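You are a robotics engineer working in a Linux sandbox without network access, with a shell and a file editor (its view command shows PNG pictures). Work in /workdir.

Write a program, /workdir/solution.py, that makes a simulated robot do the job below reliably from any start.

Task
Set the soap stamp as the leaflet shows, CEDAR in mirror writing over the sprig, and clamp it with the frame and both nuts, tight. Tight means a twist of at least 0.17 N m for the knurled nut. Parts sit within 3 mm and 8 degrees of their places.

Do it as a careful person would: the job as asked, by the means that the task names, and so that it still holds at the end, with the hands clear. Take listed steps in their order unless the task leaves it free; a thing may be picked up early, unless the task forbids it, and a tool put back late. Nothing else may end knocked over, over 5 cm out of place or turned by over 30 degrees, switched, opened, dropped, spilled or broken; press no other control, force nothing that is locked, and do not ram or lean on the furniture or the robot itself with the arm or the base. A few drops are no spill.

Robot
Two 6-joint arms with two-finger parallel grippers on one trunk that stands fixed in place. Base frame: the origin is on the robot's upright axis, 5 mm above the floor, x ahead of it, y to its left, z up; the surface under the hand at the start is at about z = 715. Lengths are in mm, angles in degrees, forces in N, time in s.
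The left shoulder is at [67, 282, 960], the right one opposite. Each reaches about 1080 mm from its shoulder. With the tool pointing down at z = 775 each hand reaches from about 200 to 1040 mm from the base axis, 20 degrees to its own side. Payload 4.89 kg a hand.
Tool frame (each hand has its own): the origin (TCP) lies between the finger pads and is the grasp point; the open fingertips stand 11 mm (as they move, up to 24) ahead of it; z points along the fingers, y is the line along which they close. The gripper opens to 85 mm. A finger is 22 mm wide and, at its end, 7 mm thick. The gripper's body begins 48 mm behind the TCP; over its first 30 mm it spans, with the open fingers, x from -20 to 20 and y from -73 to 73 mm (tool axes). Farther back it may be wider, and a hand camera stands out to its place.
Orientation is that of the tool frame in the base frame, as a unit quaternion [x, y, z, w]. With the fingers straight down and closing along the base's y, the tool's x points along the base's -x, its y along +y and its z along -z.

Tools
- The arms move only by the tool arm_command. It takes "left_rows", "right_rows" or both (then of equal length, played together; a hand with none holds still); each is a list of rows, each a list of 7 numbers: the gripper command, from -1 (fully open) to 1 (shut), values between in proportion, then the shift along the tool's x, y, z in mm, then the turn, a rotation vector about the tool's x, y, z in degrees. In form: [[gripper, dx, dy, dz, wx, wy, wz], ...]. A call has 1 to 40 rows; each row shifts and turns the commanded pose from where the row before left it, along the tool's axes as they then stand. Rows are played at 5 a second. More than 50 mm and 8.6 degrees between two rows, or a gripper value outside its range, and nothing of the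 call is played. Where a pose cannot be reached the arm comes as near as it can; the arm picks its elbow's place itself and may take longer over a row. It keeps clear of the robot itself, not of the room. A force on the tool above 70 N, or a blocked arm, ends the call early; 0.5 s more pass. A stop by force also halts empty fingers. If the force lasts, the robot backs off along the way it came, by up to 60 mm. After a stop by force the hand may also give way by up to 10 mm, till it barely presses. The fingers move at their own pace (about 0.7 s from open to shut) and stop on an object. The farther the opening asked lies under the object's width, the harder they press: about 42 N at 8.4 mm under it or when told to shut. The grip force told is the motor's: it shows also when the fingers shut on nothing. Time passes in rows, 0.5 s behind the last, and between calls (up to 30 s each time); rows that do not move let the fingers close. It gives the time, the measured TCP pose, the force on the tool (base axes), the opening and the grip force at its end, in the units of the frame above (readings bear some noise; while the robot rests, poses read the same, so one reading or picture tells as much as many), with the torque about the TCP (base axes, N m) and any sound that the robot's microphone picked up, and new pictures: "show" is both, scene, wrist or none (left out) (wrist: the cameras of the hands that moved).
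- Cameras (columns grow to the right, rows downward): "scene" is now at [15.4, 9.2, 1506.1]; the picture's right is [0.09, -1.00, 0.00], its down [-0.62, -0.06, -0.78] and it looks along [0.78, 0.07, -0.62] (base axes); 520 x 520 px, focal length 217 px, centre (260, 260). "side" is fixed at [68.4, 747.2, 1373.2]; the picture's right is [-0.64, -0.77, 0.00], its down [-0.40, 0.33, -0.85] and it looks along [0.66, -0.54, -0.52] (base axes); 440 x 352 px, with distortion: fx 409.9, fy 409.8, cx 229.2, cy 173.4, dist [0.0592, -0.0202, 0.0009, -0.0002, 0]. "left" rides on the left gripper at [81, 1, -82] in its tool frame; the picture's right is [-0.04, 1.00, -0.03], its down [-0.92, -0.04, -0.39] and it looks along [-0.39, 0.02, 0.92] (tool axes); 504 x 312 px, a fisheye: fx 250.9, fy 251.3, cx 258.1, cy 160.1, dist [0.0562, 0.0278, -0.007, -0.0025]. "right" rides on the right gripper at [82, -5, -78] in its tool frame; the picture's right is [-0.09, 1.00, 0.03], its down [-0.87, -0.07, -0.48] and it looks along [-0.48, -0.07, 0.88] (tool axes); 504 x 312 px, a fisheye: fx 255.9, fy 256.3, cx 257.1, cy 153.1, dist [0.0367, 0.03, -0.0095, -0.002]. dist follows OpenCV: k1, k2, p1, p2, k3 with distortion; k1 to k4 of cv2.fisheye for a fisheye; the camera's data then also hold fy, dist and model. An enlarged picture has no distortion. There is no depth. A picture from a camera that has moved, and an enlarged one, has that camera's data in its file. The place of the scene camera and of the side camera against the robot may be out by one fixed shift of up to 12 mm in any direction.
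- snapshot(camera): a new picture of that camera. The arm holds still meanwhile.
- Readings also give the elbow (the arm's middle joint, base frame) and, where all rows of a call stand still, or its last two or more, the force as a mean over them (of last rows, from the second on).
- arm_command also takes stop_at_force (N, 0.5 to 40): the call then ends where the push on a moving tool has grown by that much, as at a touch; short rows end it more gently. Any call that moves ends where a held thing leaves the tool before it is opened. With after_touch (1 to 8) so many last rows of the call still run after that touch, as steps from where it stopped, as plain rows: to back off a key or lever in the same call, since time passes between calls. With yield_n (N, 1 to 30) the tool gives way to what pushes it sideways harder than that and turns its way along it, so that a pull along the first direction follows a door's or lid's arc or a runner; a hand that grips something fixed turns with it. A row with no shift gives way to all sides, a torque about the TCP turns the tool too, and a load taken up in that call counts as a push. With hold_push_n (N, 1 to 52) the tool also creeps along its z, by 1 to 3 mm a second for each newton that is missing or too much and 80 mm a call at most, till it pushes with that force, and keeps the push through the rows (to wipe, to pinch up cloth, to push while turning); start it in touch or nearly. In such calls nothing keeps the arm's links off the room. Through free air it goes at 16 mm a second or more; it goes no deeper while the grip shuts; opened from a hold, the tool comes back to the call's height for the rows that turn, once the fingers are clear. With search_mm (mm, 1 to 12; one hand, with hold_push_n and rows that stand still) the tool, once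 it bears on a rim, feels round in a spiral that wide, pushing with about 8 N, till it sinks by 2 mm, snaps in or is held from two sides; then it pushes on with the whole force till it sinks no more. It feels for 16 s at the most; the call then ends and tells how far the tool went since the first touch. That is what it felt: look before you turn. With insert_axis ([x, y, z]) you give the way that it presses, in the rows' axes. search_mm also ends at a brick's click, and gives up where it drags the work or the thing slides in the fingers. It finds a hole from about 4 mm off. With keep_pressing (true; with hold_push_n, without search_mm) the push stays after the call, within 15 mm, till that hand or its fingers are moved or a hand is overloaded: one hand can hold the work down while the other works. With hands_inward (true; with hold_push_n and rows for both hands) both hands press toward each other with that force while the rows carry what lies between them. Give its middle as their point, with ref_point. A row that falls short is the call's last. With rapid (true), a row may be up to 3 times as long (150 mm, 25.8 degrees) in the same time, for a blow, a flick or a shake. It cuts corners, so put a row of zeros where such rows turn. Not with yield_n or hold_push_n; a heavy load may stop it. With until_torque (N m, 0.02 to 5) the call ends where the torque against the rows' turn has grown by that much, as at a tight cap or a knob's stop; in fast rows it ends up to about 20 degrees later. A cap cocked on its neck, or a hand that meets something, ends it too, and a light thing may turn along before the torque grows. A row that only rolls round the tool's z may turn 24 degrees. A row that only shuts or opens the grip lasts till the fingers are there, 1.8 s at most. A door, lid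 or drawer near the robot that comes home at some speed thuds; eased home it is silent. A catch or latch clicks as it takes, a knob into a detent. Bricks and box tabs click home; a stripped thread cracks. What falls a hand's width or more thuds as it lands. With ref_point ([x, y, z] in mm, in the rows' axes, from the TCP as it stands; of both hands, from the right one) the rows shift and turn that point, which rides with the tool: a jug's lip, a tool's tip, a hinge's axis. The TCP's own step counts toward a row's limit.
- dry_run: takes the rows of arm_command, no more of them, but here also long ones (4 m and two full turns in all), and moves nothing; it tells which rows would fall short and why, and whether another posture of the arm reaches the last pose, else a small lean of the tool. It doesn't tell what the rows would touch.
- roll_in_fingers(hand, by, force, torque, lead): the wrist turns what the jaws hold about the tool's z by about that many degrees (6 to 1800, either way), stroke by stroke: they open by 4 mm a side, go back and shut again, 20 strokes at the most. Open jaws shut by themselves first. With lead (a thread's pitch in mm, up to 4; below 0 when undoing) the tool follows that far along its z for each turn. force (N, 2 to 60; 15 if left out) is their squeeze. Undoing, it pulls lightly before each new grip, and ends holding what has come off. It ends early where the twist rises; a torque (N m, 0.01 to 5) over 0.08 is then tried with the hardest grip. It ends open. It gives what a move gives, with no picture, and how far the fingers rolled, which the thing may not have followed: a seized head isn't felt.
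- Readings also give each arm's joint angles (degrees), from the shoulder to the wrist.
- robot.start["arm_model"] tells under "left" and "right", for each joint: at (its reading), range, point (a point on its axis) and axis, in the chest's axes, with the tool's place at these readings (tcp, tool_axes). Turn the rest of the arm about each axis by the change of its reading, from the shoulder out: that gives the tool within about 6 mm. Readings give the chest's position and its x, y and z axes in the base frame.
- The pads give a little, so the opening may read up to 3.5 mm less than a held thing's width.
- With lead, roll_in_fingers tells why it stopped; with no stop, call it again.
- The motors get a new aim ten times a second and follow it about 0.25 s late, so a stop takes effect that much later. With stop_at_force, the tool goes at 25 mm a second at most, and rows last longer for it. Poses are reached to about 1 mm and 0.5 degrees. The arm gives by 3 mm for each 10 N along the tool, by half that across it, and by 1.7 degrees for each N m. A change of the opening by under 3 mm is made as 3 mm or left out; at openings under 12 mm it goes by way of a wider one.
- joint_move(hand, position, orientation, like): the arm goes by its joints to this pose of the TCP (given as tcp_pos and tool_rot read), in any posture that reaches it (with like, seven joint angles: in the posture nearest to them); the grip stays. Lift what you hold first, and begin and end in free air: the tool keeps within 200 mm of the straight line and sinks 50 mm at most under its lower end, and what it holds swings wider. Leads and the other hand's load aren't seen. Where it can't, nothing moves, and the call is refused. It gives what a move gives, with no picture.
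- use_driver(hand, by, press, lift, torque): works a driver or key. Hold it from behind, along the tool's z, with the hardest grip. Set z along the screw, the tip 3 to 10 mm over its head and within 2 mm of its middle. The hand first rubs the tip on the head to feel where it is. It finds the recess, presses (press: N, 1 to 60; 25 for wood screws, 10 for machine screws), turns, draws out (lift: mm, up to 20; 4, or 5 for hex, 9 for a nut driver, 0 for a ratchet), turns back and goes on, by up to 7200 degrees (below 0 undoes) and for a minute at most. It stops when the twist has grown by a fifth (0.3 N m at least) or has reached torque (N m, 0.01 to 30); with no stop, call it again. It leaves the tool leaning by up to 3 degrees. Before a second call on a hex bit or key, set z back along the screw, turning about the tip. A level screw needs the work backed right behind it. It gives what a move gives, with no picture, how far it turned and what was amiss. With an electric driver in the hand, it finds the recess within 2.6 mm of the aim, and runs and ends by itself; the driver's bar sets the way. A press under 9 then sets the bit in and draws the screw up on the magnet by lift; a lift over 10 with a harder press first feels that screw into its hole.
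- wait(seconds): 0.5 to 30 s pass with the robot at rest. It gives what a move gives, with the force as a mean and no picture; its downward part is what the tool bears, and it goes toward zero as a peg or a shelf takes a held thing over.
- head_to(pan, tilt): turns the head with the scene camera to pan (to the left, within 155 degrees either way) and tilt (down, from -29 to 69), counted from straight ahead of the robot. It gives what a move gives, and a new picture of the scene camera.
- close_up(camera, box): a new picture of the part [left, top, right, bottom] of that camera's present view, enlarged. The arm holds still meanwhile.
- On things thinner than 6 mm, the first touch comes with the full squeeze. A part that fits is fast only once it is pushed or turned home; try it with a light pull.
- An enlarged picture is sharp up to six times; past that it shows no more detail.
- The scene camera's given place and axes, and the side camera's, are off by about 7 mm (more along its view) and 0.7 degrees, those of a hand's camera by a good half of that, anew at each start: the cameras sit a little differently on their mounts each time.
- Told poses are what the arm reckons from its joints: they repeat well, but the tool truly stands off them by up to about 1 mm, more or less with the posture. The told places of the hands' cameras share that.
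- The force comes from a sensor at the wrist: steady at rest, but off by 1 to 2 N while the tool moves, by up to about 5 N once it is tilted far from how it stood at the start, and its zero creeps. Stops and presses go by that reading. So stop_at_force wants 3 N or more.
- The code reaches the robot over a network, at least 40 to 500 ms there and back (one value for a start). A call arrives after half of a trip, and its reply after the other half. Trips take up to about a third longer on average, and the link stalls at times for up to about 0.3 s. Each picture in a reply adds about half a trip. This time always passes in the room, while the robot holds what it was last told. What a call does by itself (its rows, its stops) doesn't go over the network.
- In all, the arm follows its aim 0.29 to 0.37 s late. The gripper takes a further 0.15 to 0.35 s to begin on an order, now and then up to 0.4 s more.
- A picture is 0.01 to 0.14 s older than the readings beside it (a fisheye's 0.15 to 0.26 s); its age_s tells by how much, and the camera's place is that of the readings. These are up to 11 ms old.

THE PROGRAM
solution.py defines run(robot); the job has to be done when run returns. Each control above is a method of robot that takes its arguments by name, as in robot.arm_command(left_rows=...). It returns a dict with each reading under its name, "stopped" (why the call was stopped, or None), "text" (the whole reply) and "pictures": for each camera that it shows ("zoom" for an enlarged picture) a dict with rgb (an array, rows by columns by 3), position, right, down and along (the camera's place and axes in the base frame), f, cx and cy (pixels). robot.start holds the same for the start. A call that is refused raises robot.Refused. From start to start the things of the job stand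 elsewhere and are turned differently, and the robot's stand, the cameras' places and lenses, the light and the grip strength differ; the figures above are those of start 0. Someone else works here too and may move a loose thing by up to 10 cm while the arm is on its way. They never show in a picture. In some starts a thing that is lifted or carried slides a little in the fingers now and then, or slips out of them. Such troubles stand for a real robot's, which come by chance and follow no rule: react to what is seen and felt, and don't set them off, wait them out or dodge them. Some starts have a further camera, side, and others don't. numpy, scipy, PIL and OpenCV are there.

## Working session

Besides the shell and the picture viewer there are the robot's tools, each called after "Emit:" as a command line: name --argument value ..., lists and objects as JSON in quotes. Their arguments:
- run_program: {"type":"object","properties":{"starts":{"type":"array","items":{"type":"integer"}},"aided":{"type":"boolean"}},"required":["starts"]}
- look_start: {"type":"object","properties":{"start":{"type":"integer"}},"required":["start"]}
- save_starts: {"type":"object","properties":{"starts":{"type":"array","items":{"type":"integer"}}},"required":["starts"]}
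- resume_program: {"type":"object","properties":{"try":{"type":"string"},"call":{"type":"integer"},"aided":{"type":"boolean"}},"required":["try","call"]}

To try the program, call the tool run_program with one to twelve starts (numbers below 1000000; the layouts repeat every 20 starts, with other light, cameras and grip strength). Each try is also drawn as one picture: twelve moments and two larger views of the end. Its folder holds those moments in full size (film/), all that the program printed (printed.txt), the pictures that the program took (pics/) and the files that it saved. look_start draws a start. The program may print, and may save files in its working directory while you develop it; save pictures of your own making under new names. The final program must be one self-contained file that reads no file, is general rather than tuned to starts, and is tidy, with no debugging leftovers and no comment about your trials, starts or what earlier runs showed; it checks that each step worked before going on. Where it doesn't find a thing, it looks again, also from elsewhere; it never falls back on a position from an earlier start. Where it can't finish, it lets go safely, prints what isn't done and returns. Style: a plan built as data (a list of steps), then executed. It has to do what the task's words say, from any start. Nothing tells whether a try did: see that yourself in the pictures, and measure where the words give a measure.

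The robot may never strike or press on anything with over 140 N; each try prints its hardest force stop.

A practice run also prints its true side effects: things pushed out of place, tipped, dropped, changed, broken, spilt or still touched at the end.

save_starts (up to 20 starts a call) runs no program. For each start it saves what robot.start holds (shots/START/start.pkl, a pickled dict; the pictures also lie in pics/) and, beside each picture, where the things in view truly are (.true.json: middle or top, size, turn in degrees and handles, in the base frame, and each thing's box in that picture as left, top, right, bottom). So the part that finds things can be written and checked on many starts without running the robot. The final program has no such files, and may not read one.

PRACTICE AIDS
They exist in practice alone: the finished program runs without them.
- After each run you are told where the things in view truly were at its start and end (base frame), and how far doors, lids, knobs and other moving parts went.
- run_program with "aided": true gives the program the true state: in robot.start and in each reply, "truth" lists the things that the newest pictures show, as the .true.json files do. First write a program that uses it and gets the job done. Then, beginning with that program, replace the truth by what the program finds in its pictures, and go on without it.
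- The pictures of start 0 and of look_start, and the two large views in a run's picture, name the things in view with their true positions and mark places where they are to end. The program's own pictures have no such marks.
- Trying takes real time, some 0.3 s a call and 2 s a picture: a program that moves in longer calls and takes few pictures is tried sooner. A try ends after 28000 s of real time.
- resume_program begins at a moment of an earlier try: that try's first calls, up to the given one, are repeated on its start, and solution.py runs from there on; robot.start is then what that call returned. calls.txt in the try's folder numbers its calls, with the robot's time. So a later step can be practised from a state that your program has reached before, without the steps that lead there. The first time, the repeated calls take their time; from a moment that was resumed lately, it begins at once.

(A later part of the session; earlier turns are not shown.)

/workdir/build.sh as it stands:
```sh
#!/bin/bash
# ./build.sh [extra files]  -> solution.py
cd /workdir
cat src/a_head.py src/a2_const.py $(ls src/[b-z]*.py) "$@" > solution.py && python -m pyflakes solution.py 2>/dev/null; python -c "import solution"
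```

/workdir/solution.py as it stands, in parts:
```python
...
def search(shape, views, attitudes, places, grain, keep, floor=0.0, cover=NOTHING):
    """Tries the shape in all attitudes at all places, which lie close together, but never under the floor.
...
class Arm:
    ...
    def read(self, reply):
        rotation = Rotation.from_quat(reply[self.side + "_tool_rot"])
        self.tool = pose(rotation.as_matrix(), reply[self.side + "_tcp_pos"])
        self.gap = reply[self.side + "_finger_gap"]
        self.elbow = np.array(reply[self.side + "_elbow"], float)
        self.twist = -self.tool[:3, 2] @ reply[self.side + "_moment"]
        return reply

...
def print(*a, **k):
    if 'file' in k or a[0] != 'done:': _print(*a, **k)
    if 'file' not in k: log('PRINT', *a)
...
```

Emit:
resume_program --try "034_start314" --call 1000

```text
start 314: the program ran to its end; ended at 5396 s after 770 calls; force stops 0; side effects: none; picture: runs/036_start314/film.png
truly, at the start (base frame, mm): letter block middle [742.0, 136.0, 741.0], turned -173.0 degrees; letter block middle [729.0, 187.0, 741.0], turned 145.0 degrees; letter block middle [749.0, 253.0, 741.0], turned -101.0 degrees; letter block middle [593.0, 174.0, 729.0], turned 91.0 degrees; letter block middle [766.0, 285.0, 741.0], turned -100.0 degrees; sprig block middle [657.0, -495.0, 729.0], turned 157.0 degrees; clamp frame middle [811.0, -302.0, 741.0], turned 90.0 degrees; knurled nut middle [741.0, -345.0, 731.0], turned 56.0 degrees; knurled nut middle [544.0, -306.0, 719.0], turned 0.0 degrees; type holder middle [734.0, -73.0, 744.0], turned -87.0 degrees; type board middle [734.0, -73.0, 726.0], turned -87.0 degrees
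truly, at the end (base frame, mm): letter block middle [747.0, -95.0, 752.0], turned -87.0 degrees; letter block middle [746.0, -83.0, 752.0], turned -87.0 degrees; letter block middle [745.0, -71.0, 752.0], turned -87.0 degrees; letter block middle [745.0, -58.0, 752.0], turned -87.0 degrees; letter block middle [744.0, -46.0, 752.0], turned -87.0 degrees; sprig block middle [718.0, -74.0, 752.0], turned -87.0 degrees; clamp frame middle [733.0, -71.0, 749.0], turned 94.0 degrees; knurled nut middle [729.0, -4.0, 758.0], turned -16.0 degrees; knurled nut middle [737.0, -141.0, 758.0], turned 115.0 degrees
set the letter R: a loose frame lay on the holder
screw the left nut tight: TEST DROP (-26, -8, 0) call 295
screw the left nut tight: TEST DROP (-3, -27, 0) call 332
screw the left nut tight: TEST DROP (0, -2, 0) call 382
set the letter D: a loose nut lay on the holder
screw the left nut tight: TEST DROP (-38, 12, 0) call 646
twists 0.36 0.36 calls 766 pictures 315 cpu 347
```

```bash
cd /workdir && ./build.sh && python - <<'E'
import ast,re,collections
s=open('solution.py').read(); t=ast.parse(s)
print(len(s.splitlines()),'lines; long:',[i+1 for i,l in enumerate(s.splitlines()) if len(l)>120])
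words=collections.Counter(re.findall(r'[A-Za-z_]\w*',s))
names=[n.name for n in ast.walk(t) if isinstance(n,(ast.FunctionDef,ast.ClassDef))]+[n.id for n in ast.walk(t) if isinstance(n,ast.Name) and isinstance(n.ctx,ast.Store)]+[a.asname or a.name for n in ast.walk(t) if isinstance(n,(ast.Import,ast.ImportFrom)) for a in n.names]
print('once:',sorted({n for n in names if words[n]<2}))
print([l for l in s.splitlines() if re.search(r'truth|open\(|pickle|trial|debug|TEST|start \d',l)])
E
head -16 solution.py; python -c "import solution"; md5sum solution.py; cp solution.py final_candidate.py
```

```text
1695 lines; long: []
once: ['__add__', 'run']
[]
"""Set the soap stamp: CEDAR in mirror writing over the sprig, clamped by the frame and both nuts.

Things are found by matching models of their edges to enlarged pictures. Each move of a part is
chosen among many grips by reach and clearance, and each step is checked before the next.
Lengths are in mm and angles in degrees. A pose is a 4 x 4 matrix, by default in the base frame.
"""
import itertools
from dataclasses import dataclass
from functools import cache

import cv2
import numpy as np
from scipy.ndimage import median_filter
from scipy.optimize import least_squares
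from scipy.spatial.transform import Rotation

9048b99f58f31b878e49f84c27209cce  solution.py
```

Emit:
run_program --starts '[400,402,403,405,407,409,411,413,414,416,417,419]'

```text
start 400: the program ran to its end; ended at 1630 s after 424 calls; force stops 0; side effects: none; picture: runs/037_start400/film.png
truly, at the start (base frame, mm): letter block middle [739.0, 313.0, 743.0], turned -144.0 degrees; letter block middle [631.0, 196.0, 743.0], turned -161.0 degrees; letter block middle [734.0, 468.0, 743.0], turned -46.0 degrees; letter block middle [623.0, 418.0, 743.0], turned 136.0 degrees; letter block middle [779.0, 285.0, 743.0], turned -27.0 degrees; sprig block middle [596.0, -144.0, 743.0], turned -85.0 degrees; clamp frame middle [753.0, -158.0, 743.0], turned 85.0 degrees; knurled nut middle [678.0, -178.0, 732.0], turned 179.0 degrees; knurled nut middle [662.0, -370.0, 721.0], turned 157.0 degrees; stamp leaflet middle [894.0, 453.0, 848.0], turned -86.0 degrees; cedar block middle [869.0, 199.0, 725.0], turned 113.0 degrees; type holder middle [678.0, 82.0, 746.0], turned -86.0 degrees; type board middle [678.0, 82.0, 727.0], turned -86.0 degrees
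truly, at the end (base frame, mm): letter block middle [693.0, 57.0, 755.0], turned -86.0 degrees; letter block middle [692.0, 70.0, 755.0], turned -86.0 degrees; letter block middle [691.0, 83.0, 755.0], turned -86.0 degrees; letter block middle [691.0, 96.0, 755.0], turned -86.0 degrees; letter block middle [690.0, 109.0, 755.0], turned -86.0 degrees; sprig block middle [663.0, 81.0, 755.0], turned -86.0 degrees; clamp frame middle [678.0, 81.0, 752.0], turned 94.0 degrees; knurled nut middle [674.0, 152.0, 761.0], turned -144.0 degrees; knurled nut middle [683.0, 11.0, 761.0], turned -144.0 degrees
done: measure the holder
done: set the letter R
set the letter A: the letter slipped out of the fingers
done: set the letter A
done: set the letter D
done: set the letter E
done: set the letter C
done: set the sprig
done: lay the frame on
done: screw the left nut tight
done: screw the right nut tight

start 402: the program ran to its end; ended at 1374 s after 392 calls; force stops 0; side effects: none; picture: runs/037_start402/film.png
truly, at the start (base frame, mm): letter block middle [917.0, 113.0, 740.0], turned -117.0 degrees; letter block middle [748.0, 118.0, 740.0], turned 58.0 degrees; letter block middle [919.0, 260.0, 740.0], turned 23.0 degrees; letter block middle [781.0, 211.0, 740.0], turned -141.0 degrees; letter block middle [940.0, 197.0, 740.0], turned 94.0 degrees; sprig block middle [773.0, -452.0, 740.0], turned 50.0 degrees; clamp frame middle [895.0, -354.0, 740.0], turned 86.0 degrees; knurled nut middle [685.0, -361.0, 718.0], turned 122.0 degrees; knurled nut middle [801.0, -362.0, 730.0], turned -28.0 degrees
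truly, at the end (base frame, mm): letter block middle [872.0, -128.0, 752.0], turned -88.0 degrees; letter block middle [872.0, -114.0, 752.0], turned -88.0 degrees; letter block middle [871.0, -102.0, 752.0], turned -88.0 degrees; letter block middle [871.0, -89.0, 752.0], turned -88.0 degrees; letter block middle [871.0, -76.0, 752.0], turned -88.0 degrees; sprig block middle [843.0, -103.0, 752.0], turned -88.0 degrees; clamp frame middle [858.0, -103.0, 749.0], turned 92.0 degrees; knurled nut middle [861.0, -174.0, 759.0], turned -58.0 degrees; knurled nut middle [856.0, -31.0, 759.0], turned -137.0 degrees
truly, parts that move: brown carton back bottom flap turns from 90 (shut) to 0 (open) degrees: 0 at the start, 0 to 0 on the way, 0 at the end; brown carton front bottom flap turns from 90 (shut) to 0 (open) degrees: 0 at the start, 0 to 0 on the way, 0 at the end
done: measure the holder
done: set the letter R
done: set the letter A
done: set the letter D
done: set the letter E
done: set the letter C
done: set the sprig
done: lay the frame on
done: screw the left nut tight
done: screw the right nut tight

start 403: the program ran to its end; ended at 1498 s after 429 calls; force stops 0; side effects: none; picture: runs/037_start403/film.png
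truly, at the start (base frame, mm): letter block middle [928.0, 227.0, 741.0], turned -45.0 degrees; letter block middle [822.0, 202.0, 741.0], turned -120.0 degrees; letter block middle [900.0, 387.0, 741.0], turned 40.0 degrees; letter block middle [840.0, 346.0, 741.0], turned 31.0 degrees; letter block middle [980.0, 241.0, 741.0], turned 168.0 degrees; sprig block middle [681.0, -348.0, 722.0], turned 126.0 degrees; clamp frame middle [909.0, -222.0, 741.0], turned 128.0 degrees; knurled nut middle [740.0, -193.0, 730.0], turned 172.0 degrees; knurled nut middle [812.0, -355.0, 730.0], turned 172.0 degrees; type holder middle [859.0, 23.0, 743.0], turned -93.0 degrees
truly, at the end (base frame, mm): letter block middle [870.0, -2.0, 752.0], turned -93.0 degrees; letter block middle [870.0, 11.0, 752.0], turned -93.0 degrees; letter block middle [871.0, 24.0, 752.0], turned -93.0 degrees; letter block middle [872.0, 37.0, 752.0], turned -93.0 degrees; letter block middle [872.0, 50.0, 752.0], turned -93.0 degrees; sprig block middle [842.0, 24.0, 752.0], turned -93.0 degrees; clamp frame middle [859.0, 23.0, 749.0], turned -93.0 degrees; knurled nut middle [862.0, 95.0, 759.0], turned -86.0 degrees; knurled nut middle [855.0, -48.0, 759.0], turned -95.0 degrees
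done: measure the holder
done: set the letter R
done: set the letter A
done: set the letter D
done: set the letter E
done: set the letter C
done: set the sprig
done: lay the frame on
screw the left nut tight: the fingers did not shut squarely on the nut
done: screw the left nut tight
done: screw the right nut tight

start 405: the program ran to its end; ended at 1282 s after 371 calls; force stops 0; side effects: none; picture: runs/037_start405/film.png
truly, at the start (base frame, mm): letter block middle [860.0, 297.0, 740.0], turned 119.0 degrees; letter block middle [689.0, 88.0, 740.0], turned -75.0 degrees; letter block middle [866.0, 241.0, 740.0], turned 165.0 degrees; letter block middle [766.0, 322.0, 740.0], turned -91.0 degrees; letter block middle [870.0, 132.0, 740.0], turned -62.0 degrees; sprig block middle [638.0, -351.0, 740.0], turned -129.0 degrees; clamp frame middle [775.0, -275.0, 740.0], turned -96.0 degrees; knurled nut middle [606.0, -394.0, 730.0], turned -41.0 degrees; knurled nut middle [592.0, -316.0, 719.0], turned 83.0 degrees; type holder middle [752.0, -35.0, 743.0], turned -96.0 degrees; type board middle [752.0, -35.0, 725.0], turned -96.0 degrees; stamp leaflet middle [1030.0, 312.0, 846.0], turned -96.0 degrees
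truly, at the end (base frame, mm): letter block middle [761.0, -61.0, 752.0], turned -96.0 degrees; letter block middle [763.0, -48.0, 752.0], turned -96.0 degrees; letter block middle [764.0, -35.0, 752.0], turned -96.0 degrees; letter block middle [765.0, -23.0, 752.0], turned -96.0 degrees; letter block middle [766.0, -11.0, 752.0], turned -96.0 degrees; sprig block middle [737.0, -33.0, 752.0], turned -96.0 degrees; clamp frame middle [752.0, -34.0, 749.0], turned -96.0 degrees; knurled nut middle [758.0, 33.0, 758.0], turned -35.0 degrees; knurled nut middle [744.0, -103.0, 758.0], turned 83.0 degrees
truly, parts that move: brown carton left bottom flap turns from 90 (shut) to 0 (open) degrees: 0 at the start, 0 to 0 on the way, 0 at the end; brown carton back wall turns from 90 (shut) to 0 (open) degrees: 178 at the start, 178 to 178 on the way, 178 at the end
done: measure the holder
done: set the letter R
done: set the letter A
done: set the letter D
done: set the letter E
done: set the letter C
done: set the sprig
done: lay the frame on
screw the left nut tight: the nut is no longer where it was
done: screw the left nut tight
done: screw the right nut tight

start 407: the program ran to its end; ended at 2575 s after 801 calls; force stops 0; side effects: none; picture: runs/037_start407/film.png
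truly, at the start (base frame, mm): letter block middle [948.0, 413.0, 740.0], turned 55.0 degrees; letter block middle [821.0, -3.0, 740.0], turned -131.0 degrees; letter block middle [890.0, 460.0, 740.0], turned 94.0 degrees; letter block middle [771.0, 377.0, 740.0], turned 33.0 degrees; letter block middle [924.0, 504.0, 740.0], turned 118.0 degrees; sprig block middle [774.0, -136.0, 735.0], turned 11.0 degrees; clamp frame middle [953.0, -105.0, 740.0], turned -85.0 degrees; knurled nut middle [923.0, -296.0, 719.0], turned -112.0 degrees; knurled nut middle [899.0, -167.0, 730.0], turned -179.0 degrees
truly, at the end (base frame, mm): letter block middle [898.0, 104.0, 752.0], turned -85.0 degrees; letter block middle [897.0, 116.0, 752.0], turned -85.0 degrees; letter block middle [895.0, 128.0, 752.0], turned -85.0 degrees; letter block middle [894.0, 141.0, 752.0], turned -85.0 degrees; letter block middle [893.0, 153.0, 752.0], turned -85.0 degrees; sprig block middle [869.0, 125.0, 752.0], turned -84.0 degrees; clamp frame middle [883.0, 126.0, 749.0], turned 96.0 degrees; knurled nut middle [890.0, 59.0, 758.0], turned 99.0 degrees; knurled nut middle [877.0, 194.0, 758.0], turned -11.0 degrees
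truly, parts that move: brown carton left wall turns from 90 (shut) to 0 (open) degrees: 2 at the start, 2 to 2 on the way, 2 at the end; brown carton left bottom flap turns from 90 (shut) to 0 (open) degrees: 0 at the start, 0 to 0 on the way, 0 at the end; brown carton back top flap turns from 90 (shut) to 0 (open) degrees: 0 at the start, 0 to 0 on the way, 0 at the end; brown carton back wall turns from 90 (shut) to 0 (open) degrees: 178 at the start, 178 to 178 on the way, 178 at the end; brown carton back bottom flap turns from 90 (shut) to 0 (open) degrees: 0 at the start, 0 to 0 on the way, 0 at the end
done: measure the holder
set the letter R: the letter slipped out of the fingers
set the letter R: the letter slipped out of the fingers
done: set the letter R
done: set the letter A
done: set the letter D
done: set the letter E
set the letter C: the letter slipped out of the fingers
set the letter C: the letter slipped out of the fingers
done: set the letter C
done: set the sprig
done: lay the frame on
screw the left nut tight: the nut is no longer where it was
screw the left nut tight: the nut slipped out of the fingers
screw the left nut tight: the nut slipped out of the fingers
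screw the left nut tight: the nut slipped out of the fingers
done: screw the left nut tight
done: screw the right nut tight

start 409: the program ran to its end; ended at 1731 s after 494 calls; force stops 0; side effects: none; picture: runs/037_start409/film.png
truly, at the start (base frame, mm): letter block middle [833.0, 364.0, 737.0], turned 64.0 degrees; letter block middle [744.0, 240.0, 737.0], turned 144.0 degrees; letter block middle [817.0, 129.0, 737.0], turned -114.0 degrees; letter block middle [735.0, 339.0, 737.0], turned 141.0 degrees; letter block middle [863.0, 203.0, 737.0], turned 38.0 degrees; sprig block middle [635.0, -423.0, 726.0], turned -16.0 degrees; clamp frame middle [752.0, -270.0, 737.0], turned -138.0 degrees; knurled nut middle [607.0, -312.0, 727.0], turned -90.0 degrees; knurled nut middle [527.0, -369.0, 716.0], turned 110.0 degrees; type holder middle [723.0, -11.0, 740.0], turned -97.0 degrees; type board middle [723.0, -11.0, 722.0], turned -97.0 degrees
truly, at the end (base frame, mm): letter block middle [733.0, -36.0, 749.0], turned -97.0 degrees; letter block middle [734.0, -23.0, 749.0], turned -97.0 degrees; letter block middle [736.0, -11.0, 749.0], turned -97.0 degrees; letter block middle [737.0, 2.0, 749.0], turned -97.0 degrees; letter block middle [739.0, 15.0, 749.0], turned -97.0 degrees; sprig block middle [708.0, -8.0, 749.0], turned -97.0 degrees; clamp frame middle [724.0, -10.0, 746.0], turned -97.0 degrees; knurled nut middle [731.0, 59.0, 755.0], turned -50.0 degrees; knurled nut middle [716.0, -79.0, 755.0], turned 162.0 degrees
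truly, parts that move: brown carton back bottom flap turns from 90 (shut) to 0 (open) degrees: 0 at the start, 0 to 0 on the way, 0 at the end
done: measure the holder
set the letter R: the letter slipped out of the fingers
done: set the letter R
done: set the letter A
done: set the letter D
done: set the letter E
done: set the letter C
done: set the sprig
lay the frame on: the frame slipped out of the fingers
done: screw the left nut tight
screw the right nut tight: the nut slipped out of the fingers
done: screw the right nut tight

start 411: the program ran to its end; ended at 1372 s after 370 calls; force stops 0; side effects: none; picture: runs/037_start411/film.png
truly, at the start (base frame, mm): letter block middle [744.0, 330.0, 741.0], turned 56.0 degrees; letter block middle [604.0, 222.0, 741.0], turned -22.0 degrees; letter block middle [796.0, 155.0, 741.0], turned 78.0 degrees; letter block middle [663.0, 300.0, 741.0], turned -9.0 degrees; letter block middle [822.0, 149.0, 741.0], turned -57.0 degrees; sprig block middle [612.0, -257.0, 737.0], turned -162.0 degrees; clamp frame middle [780.0, -268.0, 741.0], turned 117.0 degrees; knurled nut middle [720.0, -432.0, 720.0], turned -55.0 degrees; knurled nut middle [608.0, -310.0, 720.0], turned 146.0 degrees; stamp leaflet middle [946.0, 361.0, 847.0], turned -87.0 degrees; type holder middle [723.0, -16.0, 743.0], turned -87.0 degrees; type board middle [723.0, -16.0, 726.0], turned -87.0 degrees
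truly, at the end (base frame, mm): letter block middle [736.0, -39.0, 752.0], turned -87.0 degrees; letter block middle [735.0, -26.0, 752.0], turned -87.0 degrees; letter block middle [735.0, -14.0, 752.0], turned -87.0 degrees; letter block middle [734.0, -2.0, 752.0], turned -87.0 degrees; letter block middle [734.0, 10.0, 752.0], turned -87.0 degrees; sprig block middle [708.0, -16.0, 752.0], turned -87.0 degrees; clamp frame middle [722.0, -16.0, 749.0], turned -87.0 degrees; knurled nut middle [726.0, -82.0, 758.0], turned -10.0 degrees; knurled nut middle [719.0, 52.0, 758.0], turned -157.0 degrees
done: measure the holder
done: set the letter R
done: set the letter A
done: set the letter D
done: set the letter E
done: set the letter C
done: set the sprig
done: lay the frame on
done: screw the left nut tight
done: screw the right nut tight

start 413: the program ran to its end; ended at 1596 s after 438 calls; force stops 1, the hardest at 70 N; side effects: none; picture: runs/037_start413/film.png
truly, at the start (base frame, mm): letter block middle [958.0, 450.0, 739.0], turned -64.0 degrees; letter block middle [875.0, 204.0, 739.0], turned 101.0 degrees; letter block middle [959.0, 390.0, 739.0], turned 3.0 degrees; letter block middle [790.0, 426.0, 739.0], turned -176.0 degrees; letter block middle [964.0, 305.0, 739.0], turned 114.0 degrees; sprig block middle [863.0, -99.0, 739.0], turned 93.0 degrees; clamp frame middle [979.0, -118.0, 739.0], turned 50.0 degrees; knurled nut middle [910.0, -320.0, 718.0], turned 92.0 degrees; knurled nut middle [823.0, -140.0, 729.0], turned 103.0 degrees
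truly, at the end (base frame, mm): letter block middle [915.0, 75.0, 750.0], turned -87.0 degrees; letter block middle [915.0, 88.0, 750.0], turned -88.0 degrees; letter block middle [914.0, 101.0, 750.0], turned -87.0 degrees; letter block middle [914.0, 113.0, 750.0], turned -87.0 degrees; letter block middle [913.0, 125.0, 750.0], turned -87.0 degrees; sprig block middle [888.0, 99.0, 750.0], turned -87.0 degrees; clamp frame middle [902.0, 99.0, 747.0], turned -87.0 degrees; knurled nut middle [905.0, 33.0, 756.0], turned 79.0 degrees; knurled nut middle [900.0, 167.0, 756.0], turned 96.0 degrees
truly, parts that move: brown carton left wall turns from 90 (shut) to 0 (open) degrees: 2 at the start, 2 to 2 on the way, 2 at the end; brown carton back bottom flap turns from 90 (shut) to 0 (open) degrees: 0 at the start, 0 to 0 on the way, 0 at the end; brown carton back wall turns from 90 (shut) to 0 (open) degrees: 178 at the start, 178 to 178 on the way, 178 at the end; brown carton front bottom flap turns from 90 (shut) to 0 (open) degrees: 0 at the start, 0 to 0 on the way, 0 at the end; brown carton left bottom flap turns from 90 (shut) to 0 (open) degrees: 0 at the start, 0 to 0 on the way, 0 at the end
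done: measure the holder
done: set the letter R
done: set the letter A
done: set the letter D
done: set the letter E
done: set the letter C
done: set the sprig
done: lay the frame on
done: screw the left nut tight
done: screw the right nut tight

start 414: the program ran to its end; ended at 1333 s after 360 calls; force stops 0; side effects: none; picture: runs/037_start414/film.png
truly, at the start (base frame, mm): letter block middle [742.0, 136.0, 741.0], turned -173.0 degrees; letter block middle [729.0, 188.0, 741.0], turned 145.0 degrees; letter block middle [749.0, 253.0, 741.0], turned -101.0 degrees; letter block middle [593.0, 174.0, 729.0], turned 91.0 degrees; letter block middle [765.0, 285.0, 741.0], turned -100.0 degrees; sprig block middle [657.0, -494.0, 729.0], turned 157.0 degrees; clamp frame middle [812.0, -302.0, 741.0], turned 90.0 degrees; knurled nut middle [741.0, -345.0, 731.0], turned 56.0 degrees; knurled nut middle [544.0, -306.0, 719.0], turned 0.0 degrees; type holder middle [734.0, -72.0, 744.0], turned -87.0 degrees; type board middle [734.0, -72.0, 726.0], turned -87.0 degrees; stamp leaflet middle [964.0, 309.0, 847.0], turned -88.0 degrees
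truly, at the end (base frame, mm): letter block middle [748.0, -97.0, 752.0], turned -86.0 degrees; letter block middle [747.0, -84.0, 752.0], turned -87.0 degrees; letter block middle [746.0, -71.0, 752.0], turned -87.0 degrees; letter block middle [745.0, -59.0, 752.0], turned -87.0 degrees; letter block middle [745.0, -46.0, 752.0], turned -87.0 degrees; sprig block middle [719.0, -74.0, 752.0], turned -87.0 degrees; clamp frame middle [734.0, -72.0, 749.0], turned -87.0 degrees; knurled nut middle [730.0, -4.0, 758.0], turned 160.0 degrees; knurled nut middle [738.0, -141.0, 758.0], turned 89.0 degrees
done: measure the holder
done: set the letter R
done: set the letter A
done: set the letter D
done: set the letter E
done: set the letter C
done: set the sprig
done: lay the frame on
done: screw the left nut tight
done: screw the right nut tight

start 416: the program ran to its end; ended at 1323 s after 371 calls; force stops 0; side effects: none; picture: runs/037_start416/film.png
truly, at the start (base frame, mm): letter block middle [821.0, 491.0, 741.0], turned -17.0 degrees; letter block middle [761.0, 286.0, 741.0], turned -65.0 degrees; letter block middle [900.0, 347.0, 741.0], turned -4.0 degrees; letter block middle [790.0, 423.0, 741.0], turned 137.0 degrees; letter block middle [875.0, 387.0, 741.0], turned 146.0 degrees; sprig block middle [776.0, -243.0, 741.0], turned 101.0 degrees; clamp frame middle [927.0, -129.0, 741.0], turned 127.0 degrees; knurled nut middle [913.0, -252.0, 730.0], turned -97.0 degrees; knurled nut middle [826.0, -258.0, 730.0], turned 118.0 degrees
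truly, at the end (base frame, mm): letter block middle [853.0, 88.0, 753.0], turned -84.0 degrees; letter block middle [852.0, 101.0, 753.0], turned -84.0 degrees; letter block middle [850.0, 114.0, 753.0], turned -84.0 degrees; letter block middle [849.0, 127.0, 753.0], turned -84.0 degrees; letter block middle [848.0, 139.0, 753.0], turned -84.0 degrees; sprig block middle [822.0, 110.0, 753.0], turned -84.0 degrees; clamp frame middle [837.0, 112.0, 750.0], turned -84.0 degrees; knurled nut middle [845.0, 41.0, 759.0], turned 97.0 degrees; knurled nut middle [830.0, 183.0, 759.0], turned -21.0 degrees
truly, parts that move: brown carton left bottom flap turns from 90 (shut) to 0 (open) degrees: 0 at the start, 0 to 0 on the way, 0 at the end; brown carton back top flap turns from 90 (shut) to 0 (open) degrees: 0 at the start, 0 to 0 on the way, 0 at the end; brown carton back wall turns from 90 (shut) to 0 (open) degrees: 178 at the start, 178 to 178 on the way, 178 at the end; brown carton back bottom flap turns from 90 (shut) to 0 (open) degrees: 0 at the start, 0 to 0 on the way, 0 at the end
done: measure the holder
done: set the letter R
done: set the letter A
done: set the letter D
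done: set the letter E
done: set the letter C
done: set the sprig
done: lay the frame on
done: screw the left nut tight
done: screw the right nut tight

start 417: the program ran to its end; ended at 1470 s after 366 calls; force stops 0; side effects: none; picture: runs/037_start417/film.png
truly, at the start (base frame, mm): letter block middle [782.0, 160.0, 746.0], turned 83.0 degrees; letter block middle [624.0, -66.0, 746.0], turned 86.0 degrees; letter block middle [834.0, 169.0, 746.0], turned 42.0 degrees; letter block middle [697.0, 339.0, 746.0], turned -81.0 degrees; letter block middle [783.0, 320.0, 746.0], turned 135.0 degrees; sprig block middle [582.0, -412.0, 735.0], turned -53.0 degrees; clamp frame middle [736.0, -268.0, 746.0], turned -51.0 degrees; knurled nut middle [664.0, -423.0, 725.0], turned -151.0 degrees; knurled nut middle [702.0, -364.0, 736.0], turned 71.0 degrees; type holder middle [719.0, -5.0, 749.0], turned -97.0 degrees; type board middle [719.0, -5.0, 731.0], turned -97.0 degrees
truly, at the end (base frame, mm): letter block middle [729.0, -32.0, 758.0], turned -97.0 degrees; letter block middle [730.0, -19.0, 758.0], turned -97.0 degrees; letter block middle [731.0, -6.0, 758.0], turned -97.0 degrees; letter block middle [733.0, 6.0, 758.0], turned -97.0 degrees; letter block middle [734.0, 18.0, 758.0], turned -97.0 degrees; sprig block middle [704.0, -4.0, 758.0], turned -97.0 degrees; clamp frame middle [719.0, -5.0, 755.0], turned 83.0 degrees; knurled nut middle [711.0, -74.0, 764.0], turned 159.0 degrees; knurled nut middle [727.0, 63.0, 764.0], turned 56.0 degrees
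truly, parts that move: brown carton back wall turns from 90 (shut) to 0 (open) degrees: 178 at the start, 178 to 178 on the way, 178 at the end; brown carton back bottom flap turns from 90 (shut) to 0 (open) degrees: 0 at the start, 0 to 0 on the way, 0 at the end
done: measure the holder
done: set the letter R
done: set the letter A
done: set the letter D
done: set the letter E
done: set the letter C
done: set the sprig
done: lay the frame on
done: screw the left nut tight
done: screw the right nut tight

start 419: the program ran to its end; ended at 1548 s after 405 calls; force stops 0; side effects: none; picture: runs/037_start419/film.png
truly, at the start (base frame, mm): letter block middle [781.0, 188.0, 744.0], turned -4.0 degrees; letter block middle [861.0, 90.0, 728.0], turned 99.0 degrees; letter block middle [802.0, 124.0, 744.0], turned -79.0 degrees; letter block middle [548.0, 203.0, 724.0], turned -141.0 degrees; letter block middle [728.0, 329.0, 744.0], turned 89.0 degrees; sprig block middle [604.0, -365.0, 733.0], turned 152.0 degrees; clamp frame middle [785.0, -282.0, 744.0], turned -85.0 degrees; knurled nut middle [648.0, -257.0, 734.0], turned -110.0 degrees; knurled nut middle [700.0, -335.0, 734.0], turned -118.0 degrees; stamp leaflet middle [928.0, 334.0, 850.0], turned -85.0 degrees; type holder middle [718.0, -50.0, 747.0], turned -85.0 degrees; type board middle [718.0, -50.0, 729.0], turned -85.0 degrees; folded yellow t-shirt middle [1027.0, -379.0, 753.0]
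truly, at the end (base frame, mm): letter block middle [731.0, -73.0, 756.0], turned -85.0 degrees; letter block middle [731.0, -61.0, 756.0], turned -85.0 degrees; letter block middle [729.0, -48.0, 756.0], turned -85.0 degrees; letter block middle [728.0, -36.0, 756.0], turned -85.0 degrees; letter block middle [727.0, -24.0, 756.0], turned -85.0 degrees; sprig block middle [702.0, -51.0, 756.0], turned -85.0 degrees; clamp frame middle [717.0, -50.0, 753.0], turned 95.0 degrees; knurled nut middle [711.0, 18.0, 762.0], turned -166.0 degrees; knurled nut middle [723.0, -118.0, 762.0], turned -167.0 degrees
done: measure the holder
done: set the letter R
done: set the letter A
done: set the letter D
done: set the letter E
done: set the letter C
done: set the sprig
done: lay the frame on
done: screw the left nut tight
done: screw the right nut tight
```

```bash
cd /workdir && ls runs/037_start413 runs/037_start413/film; ls runs/037_start413/pics | tail -8; tail -75 runs/037_start413/calls.txt | tr '\n' ';'; python - <<'E'
import glob,cv2,numpy as np
ims=[]
for d in sorted(glob.glob('runs/037_*')):
    f=sorted(glob.glob(d+'/pics/*.png'))[-1]; im=cv2.resize(cv2.imread(f),(380,380))
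    cv2.putText(im,d[-3:],(5,370),0,0.8,(0,0,255),2); ims.append(im)
cv2.imwrite('pics/ends037.png',np.vstack([np.hstack(ims[i:i+4]) for i in (0,4,8)]))
E
```

```text
runs/037_start413:
calls.txt
film
film.png
pics
printed.txt
solution.py

runs/037_start413/film:
00_0s.png
01_37s.png
02_80s.png
03_154s.png
04_239s.png
05_335s.png
06_480s.png
07_663s.png
08_875s.png
09_1113s.png
10_1321s.png
11_1596s.png
467_zoom.json
467_zoom.png
468_zoom.json
468_zoom.png
492_zoom.json
492_zoom.png
494_zoom.json
494_zoom.png
364 1203.2 s roll_in_fingers;365 1205.2 s arm_command;366 1207.6 s arm_command;367 1214.0 s arm_command;368 1216.2 s arm_command;369 1219.0 s arm_command;370 1219.1 s close_up;371 1223.5 s arm_command;372 1223.7 s close_up;373 1228.2 s arm_command;374 1231.9 s arm_command;375 1236.6 s arm_command;376 1240.4 s arm_command;377 1243.5 s arm_command;378 1249.0 s arm_command;379 1251.9 s arm_command;380 1252.0 s close_up;381 1256.3 s arm_command;382 1256.4 s close_up;383 1267.7 s arm_command;384 1272.7 s arm_command;385 1272.8 s close_up;386 1275.7 s arm_command;387 1277.9 s arm_command;388 1281.4 s arm_command;389 1284.0 s arm_command;390 1285.8 s arm_command;391 1291.6 s arm_command;392 1296.4 s arm_command;393 1299.0 s arm_command;394 1301.3 s arm_command;395 1306.7 s arm_command;396 1312.1 s arm_command;397 1312.2 s close_up;398 1316.5 s arm_command;399 1316.6 s close_up;400 1320.7 s arm_command;401 1320.8 s close_up;402 1326.7 s arm_command;403 1326.8 s close_up;404 1329.5 s arm_command;405 1331.6 s arm_command;406 1335.0 s arm_command;407 1337.4 s arm_command;408 1339.3 s arm_command;409 1343.5 s arm_command;410 1349.2 s arm_command;411 1351.9 s arm_command;412 1352.0 s close_up;413 1352.2 s close_up;414 1354.5 s arm_command;415 1356.5 s arm_command;416 1385.5 s roll_in_fingers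;417 1387.5 s arm_command;418 1389.6 s arm_command;419 1442.6 s roll_in_fingers;420 1444.7 s arm_command;421 1449.9 s arm_command;422 1490.3 s roll_in_fingers;423 1492.2 s arm_command;424 1493.8 s arm_command;425 1535.1 s roll_in_fingers;426 1537.0 s arm_command;427 1538.6 s arm_command;428 1556.0 s roll_in_fingers;429 1568.3 s roll_in_fingers;430 1570.3 s arm_command;431 1572.5 s arm_command;432 1578.3 s arm_command;433 1581.9 s arm_command;434 1584.7 s arm_command;435 1584.8 s close_up;436 1589.0 s arm_command;437 1589.1 s close_up;438 1596.3 s arm_command;
```

View /workdir/pics/ends037.png

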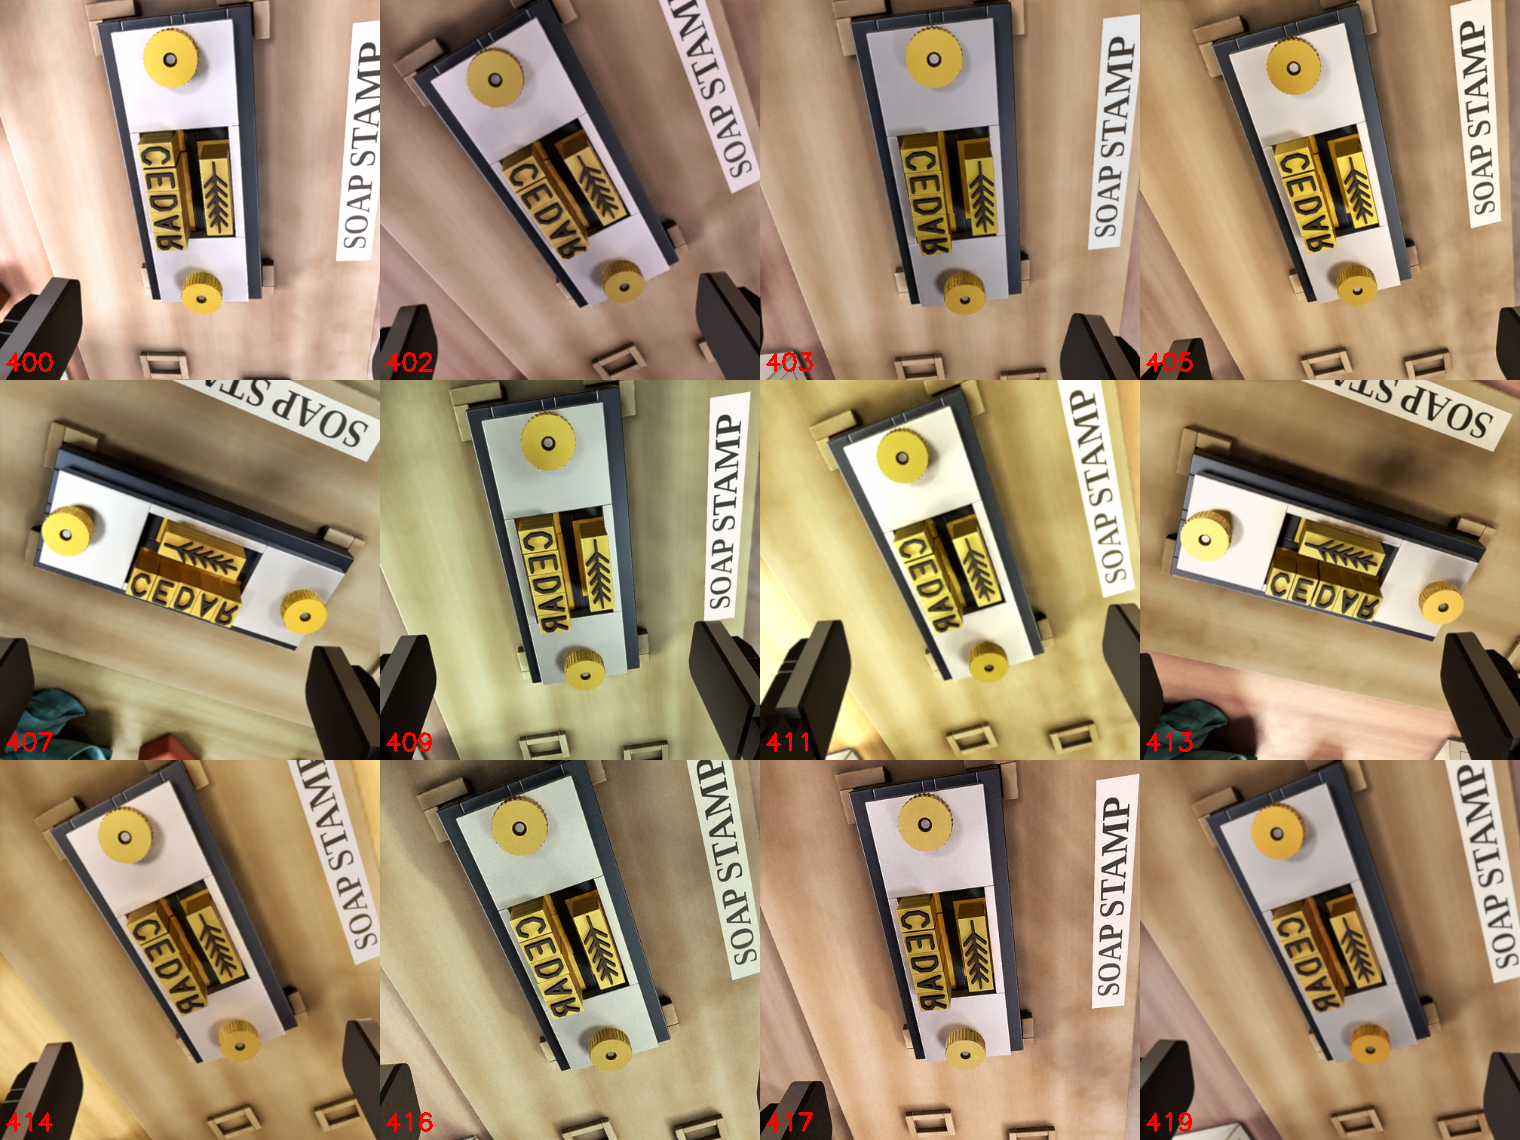

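View /workdir/runs/037_start413/film.png

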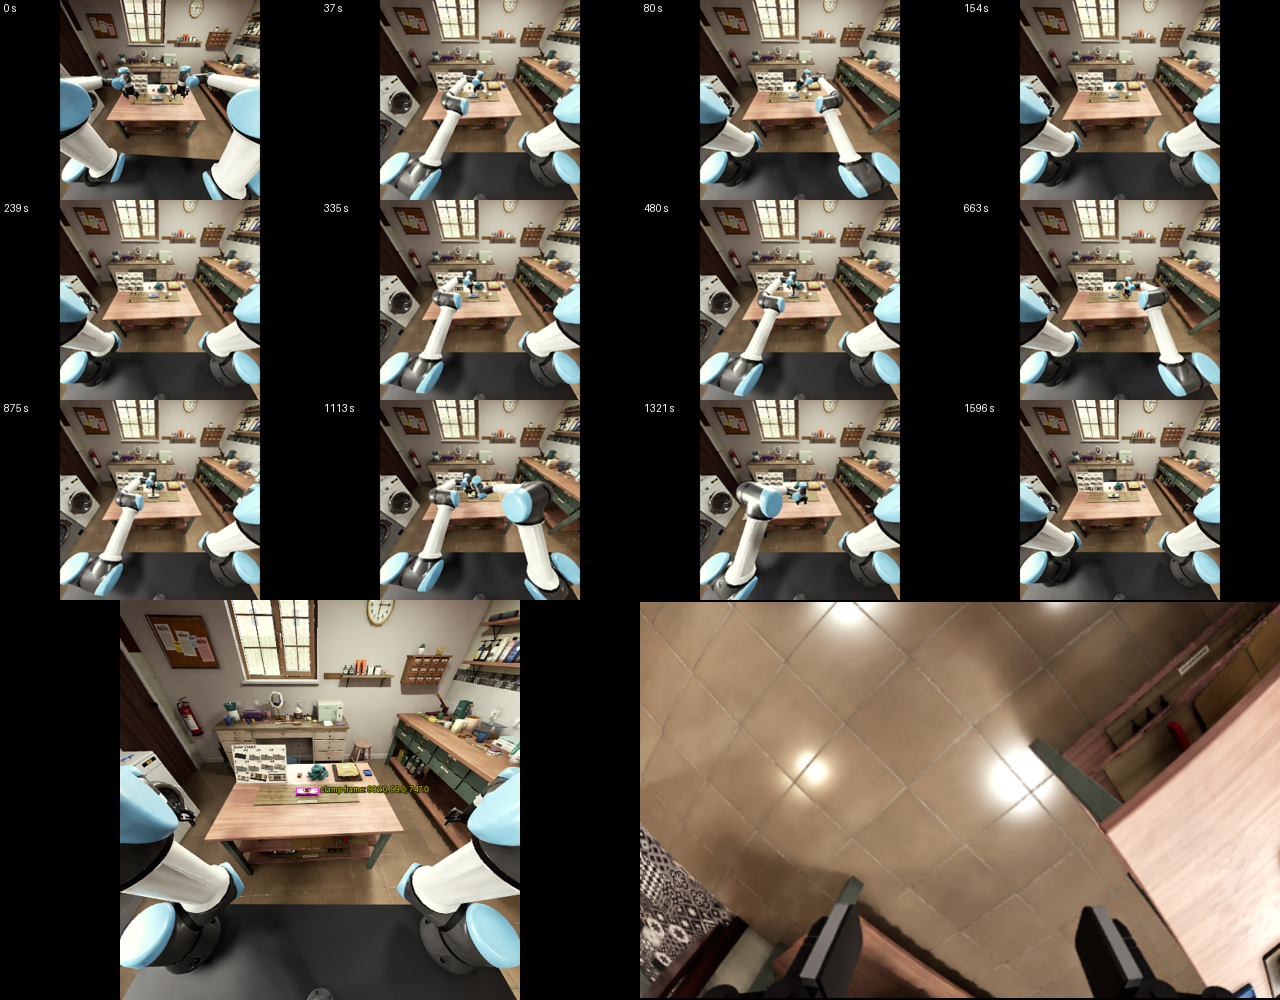

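```bash
cd /workdir && sed -n '/def command/,$p' src/e_arm.py | head -130
```

```text
(no output)
```

```bash
cd /workdir && sed -n '/def follow/,/^class Head/p' src/e_arm.py; sed -n 345,379p runs/037_start413/calls.txt | tr '\n' ';'
```

```text
    def follow(self, path, stride=45, pause=2, **options):
        """Moves through the poses and stands still for some rows. Tells why it stopped early, if it did."""
        rows = self.rows(path, stride, pause)
        for first in range(0, len(rows), 40):
            reply = self.read(self.robot.arm_command(**{self.side + "_rows": rows[first:first + 40]}, **options))
            if reply["stopped"]:
                self.aim = self.tool
                if self.load and "left the tool" in reply["stopped"]:
                    self.lose_load()
                return reply["stopped"]
        return None

    def lose_load(self):
        kind, self.load = self.load.shape.kind, None
        raise Mishap(f"the {kind} slipped out of the fingers")

    def screw(self, angle, twist):
        """Rolls the nut between the fingers by this angle at most. Tells whether it met this twist."""
        reply = self.read(self.robot.roll_in_fingers(hand=self.side, by=angle, force=20, torque=twist, lead=PITCH))
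        self.aim, self.opening, stopped = self.tool, self.gap, reply["stopped"] or ""
        if "shut on nothing" in stopped and not reply["fingers rolled"]:
            raise Mishap("there is no nut between the fingers")
        return "torque asked" in stopped

    def press_and_turn(self, pivot):
        """Builds up a push, then turns clockwise about the upright through the pivot. Gives the twist that it meets."""
        idle, still = self.twist, [self.aim] * 8
        turning = [shift(*pivot) @ turn(z=-angle) @ shift(*-pivot) @ self.aim for angle in range(3, 22, 3)]
        self.follow(still + turning, pause=0, hold_push_n=48, keep_pressing=True)
        self.aim = self.tool
        return self.twist - idle

    def set_fingers(self, opening):
        self.opening = float(np.clip(opening, 0, FULL_OPENING))
        self.follow([], pause=6)

    def open_wide(self):
        if self.opening < FULL_OPENING:
            self.set_fingers(FULL_OPENING)

    def camera_at(self, tool):
        return tool @ self.mount @ self.camera_error

    def close_up(self, points, margin):
        """An enlarged picture of the hand camera that shows the points and a margin around them."""
        part = picture_box(self.lens, self.camera_at(self.tool), points, margin)
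        picture = self.robot.close_up(camera=self.side, box=part)["pictures"]["zoom"]
        self.tool = camera_pose(picture) @ inverse(self.mount)
        return View(picture, self.camera_error)

    def viewpoint(self, target, bearing, slant, distance):
        """The tool pose from which the camera looks at the target, slanted from the upright."""
        own_slant = np.degrees(np.arcsin(-self.mount[0, 2]))
        axes = turn(z=bearing) @ DOWN @ turn(y=own_slant - slant)
        return shift(*(target - apply(self.camera_at(axes), [0, 0, distance]))) @ axes


class Head:
345 987.5 s arm_command;346 987.6 s close_up;347 987.8 s close_up;348 990.2 s arm_command;349 992.8 s arm_command;350 994.4 s arm_command;351 1023.4 s roll_in_fingers;352 1025.4 s arm_command;353 1027.6 s arm_command;354 1068.6 s roll_in_fingers;355 1070.6 s arm_command;356 1072.0 s arm_command;357 1112.7 s roll_in_fingers;358 1114.7 s arm_command;359 1116.3 s arm_command;360 1156.9 s roll_in_fingers;361 1158.9 s arm_command;362 1160.3 s arm_command;363 1187.5 s roll_in_fingers;364 1203.2 s roll_in_fingers;365 1205.2 s arm_command;366 1207.6 s arm_command;367 1214.0 s arm_command;368 1216.2 s arm_command;369 1219.0 s arm_command;370 1219.1 s close_up;371 1223.5 s arm_command;372 1223.7 s close_up;373 1228.2 s arm_command;374 1231.9 s arm_command;375 1236.6 s arm_command;376 1240.4 s arm_command;377 1243.5 s arm_command;378 1249.0 s arm_command;379 1251.9 s arm_command;
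```

```bash
cd /workdir && cat > solution.py <<'E'
def run(robot):
    print("\n".join(l for l in robot.start["text"].splitlines() if not l.startswith(("chest", "head", "right_")) and "joint" not in l and "elbow" not in l))
E
```

```text
(no output)
```

Emit:
resume_program --try "037_start413" --call 363

```text
start 413: the program ran to its end; ended at 1188 s after 0 calls; force stops 1, the hardest at 70 N; side effects: the hand isn't clear of type sprig; picture: runs/038_start413/film.png
truly, at the start (base frame, mm): letter block middle [958.0, 450.0, 739.0], turned -64.0 degrees; letter block middle [875.0, 204.0, 739.0], turned 101.0 degrees; letter block middle [959.0, 390.0, 739.0], turned 3.0 degrees; letter block middle [790.0, 426.0, 739.0], turned -176.0 degrees; letter block middle [964.0, 305.0, 739.0], turned 114.0 degrees; sprig block middle [863.0, -99.0, 739.0], turned 93.0 degrees; clamp frame middle [979.0, -118.0, 739.0], turned 50.0 degrees; knurled nut middle [910.0, -320.0, 718.0], turned 92.0 degrees; knurled nut middle [823.0, -140.0, 729.0], turned 103.0 degrees
truly, at the end (base frame, mm): letter block middle [916.0, 76.0, 750.0], turned -87.0 degrees; letter block middle [915.0, 88.0, 750.0], turned -87.0 degrees; letter block middle [914.0, 101.0, 750.0], turned -87.0 degrees; letter block middle [914.0, 114.0, 750.0], turned -87.0 degrees; letter block middle [913.0, 126.0, 750.0], turned -87.0 degrees; sprig block middle [888.0, 100.0, 750.0], turned -87.0 degrees; clamp frame middle [902.0, 100.0, 747.0], turned -87.0 degrees; knurled nut middle [910.0, -320.0, 718.0], turned 92.0 degrees; knurled nut middle [899.0, 167.0, 756.0], turned 98.0 degrees; type holder middle [903.0, 100.0, 741.0], turned -87.0 degrees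; type board middle [902.0, 99.0, 724.0], turned -87.0 degrees; cedar block middle [1134.0, 181.0, 724.0], turned 82.0 degrees; teal t-shirt middle [1160.0, 18.0, 745.0], its own corners (two of the hem, then the upper outer ends) [[1237.0, 32.0, 714.0], [1178.0, 12.0, 714.0], [1132.0, 108.0, 714.0], [1229.0, -48.0, 714.0]], the middle of its top edge [1079.0, 50.0, 719.0], 20% lying open; stamp leaflet middle [1128.0, 483.0, 845.0], turned -88.0 degrees; brown carton left wall middle [769.0, 178.0, 351.0], turned to 2.0 degrees (shut 90.0, open 0.0)
truly, parts that move: brown carton left wall turns from 90 (shut) to 0 (open) degrees: 2 at the start, 2 to 2 on the way, 2 at the end; brown carton back bottom flap turns from 90 (shut) to 0 (open) degrees: 0 at the start, 0 to 0 on the way, 0 at the end; brown carton back wall turns from 90 (shut) to 0 (open) degrees: 178 at the start, 178 to 178 on the way, 178 at the end; brown carton front bottom flap turns from 90 (shut) to 0 (open) degrees: 0 at the start, 0 to 0 on the way, 0 at the end; brown carton left bottom flap turns from 90 (shut) to 0 (open) degrees: 0 at the start, 0 to 0 on the way, 0 at the end
time_s: 1187.5
left_tcp_pos: [899.3, 166.6, 777.6]
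left_tool_rot: [0.139, 0.99, 0.0, -0.01]
left_wrist_force: [0.2, -0.1, 0.1]
left_mean force: [0.42, -0.12, 0.04]
left_moment: [0.0, 0.03, 0.02]
left_finger_gap: 32.8
left_finger_force: 0.1
stops so far: 1, the hardest at 70 N
fingers rolled: 235.0
strokes: 4
stopped: the twist at the wrist rose to the torque asked for
```

Emit:
resume_program --try "037_start413" --call 377

```text
start 413: the program ran to its end; ended at 1244 s after 0 calls; force stops 0; side effects: none; picture: runs/039_start413/film.png
truly, at the start (base frame, mm): letter block middle [958.0, 450.0, 739.0], turned -64.0 degrees; letter block middle [875.0, 204.0, 739.0], turned 101.0 degrees; letter block middle [959.0, 390.0, 739.0], turned 3.0 degrees; letter block middle [790.0, 426.0, 739.0], turned -176.0 degrees; letter block middle [964.0, 305.0, 739.0], turned 114.0 degrees; sprig block middle [863.0, -99.0, 739.0], turned 93.0 degrees; clamp frame middle [979.0, -118.0, 739.0], turned 50.0 degrees; knurled nut middle [910.0, -320.0, 718.0], turned 92.0 degrees; knurled nut middle [823.0, -140.0, 729.0], turned 103.0 degrees
truly, at the end (base frame, mm): letter block middle [916.0, 76.0, 750.0], turned -87.0 degrees; letter block middle [916.0, 88.0, 750.0], turned -87.0 degrees; letter block middle [915.0, 101.0, 750.0], turned -87.0 degrees; letter block middle [914.0, 113.0, 750.0], turned -87.0 degrees; letter block middle [914.0, 126.0, 750.0], turned -87.0 degrees; sprig block middle [888.0, 99.0, 750.0], turned -87.0 degrees; clamp frame middle [902.0, 100.0, 747.0], turned -87.0 degrees; knurled nut middle [910.0, -320.0, 718.0], turned 92.0 degrees; knurled nut middle [900.0, 167.0, 756.0], turned 96.0 degrees; type holder middle [903.0, 100.0, 741.0], turned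 -87.0 degrees; type board middle [903.0, 99.0, 724.0], turned -87.0 degrees; cedar block middle [1134.0, 181.0, 724.0], turned 82.0 degrees; teal t-shirt middle [1160.0, 18.0, 745.0], its own corners (two of the hem, then the upper outer ends) [[1237.0, 32.0, 714.0], [1178.0, 12.0, 714.0], [1132.0, 108.0, 714.0], [1229.0, -48.0, 714.0]], the middle of its top edge [1079.0, 50.0, 719.0], 20% lying open; stamp leaflet middle [1128.0, 483.0, 845.0], turned -88.0 degrees
truly, parts that move: brown carton left wall turns from 90 (shut) to 0 (open) degrees: 2 at the start, 2 to 2 on the way, 2 at the end
time_s: 1243.5
left_tcp_pos: [899.0, 166.8, 803.7]
left_tool_rot: [-0.565, 0.824, -0.042, 0.019]
left_wrist_force: [-0.8, 0.3, -1.4]
left_mean force: [-0.67, 0.18, -1.23]
left_moment: [-0.06, -0.13, 0.01]
left_finger_gap: 0.0
left_finger_force: 20.4
stops so far: 1, the hardest at 70 N
```

```bash
cd /workdir && cp final_candidate.py solution.py && md5sum solution.py runs/037_start413/solution.py; grep -n "twist" src/e_arm.py | head -3
```

```text
9048b99f58f31b878e49f84c27209cce  solution.py
9048b99f58f31b878e49f84c27209cce  runs/037_start413/solution.py
52:        self.twist = -self.tool[:3, 2] @ reply[self.side + "_moment"]
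150:    def screw(self, angle, twist):
151:        """Rolls the nut between the fingers by this angle at most. Tells whether it met this twist."""
```

```bash
cd /workdir && ./build.sh dev/trace.py
```

```text
(no output)
```

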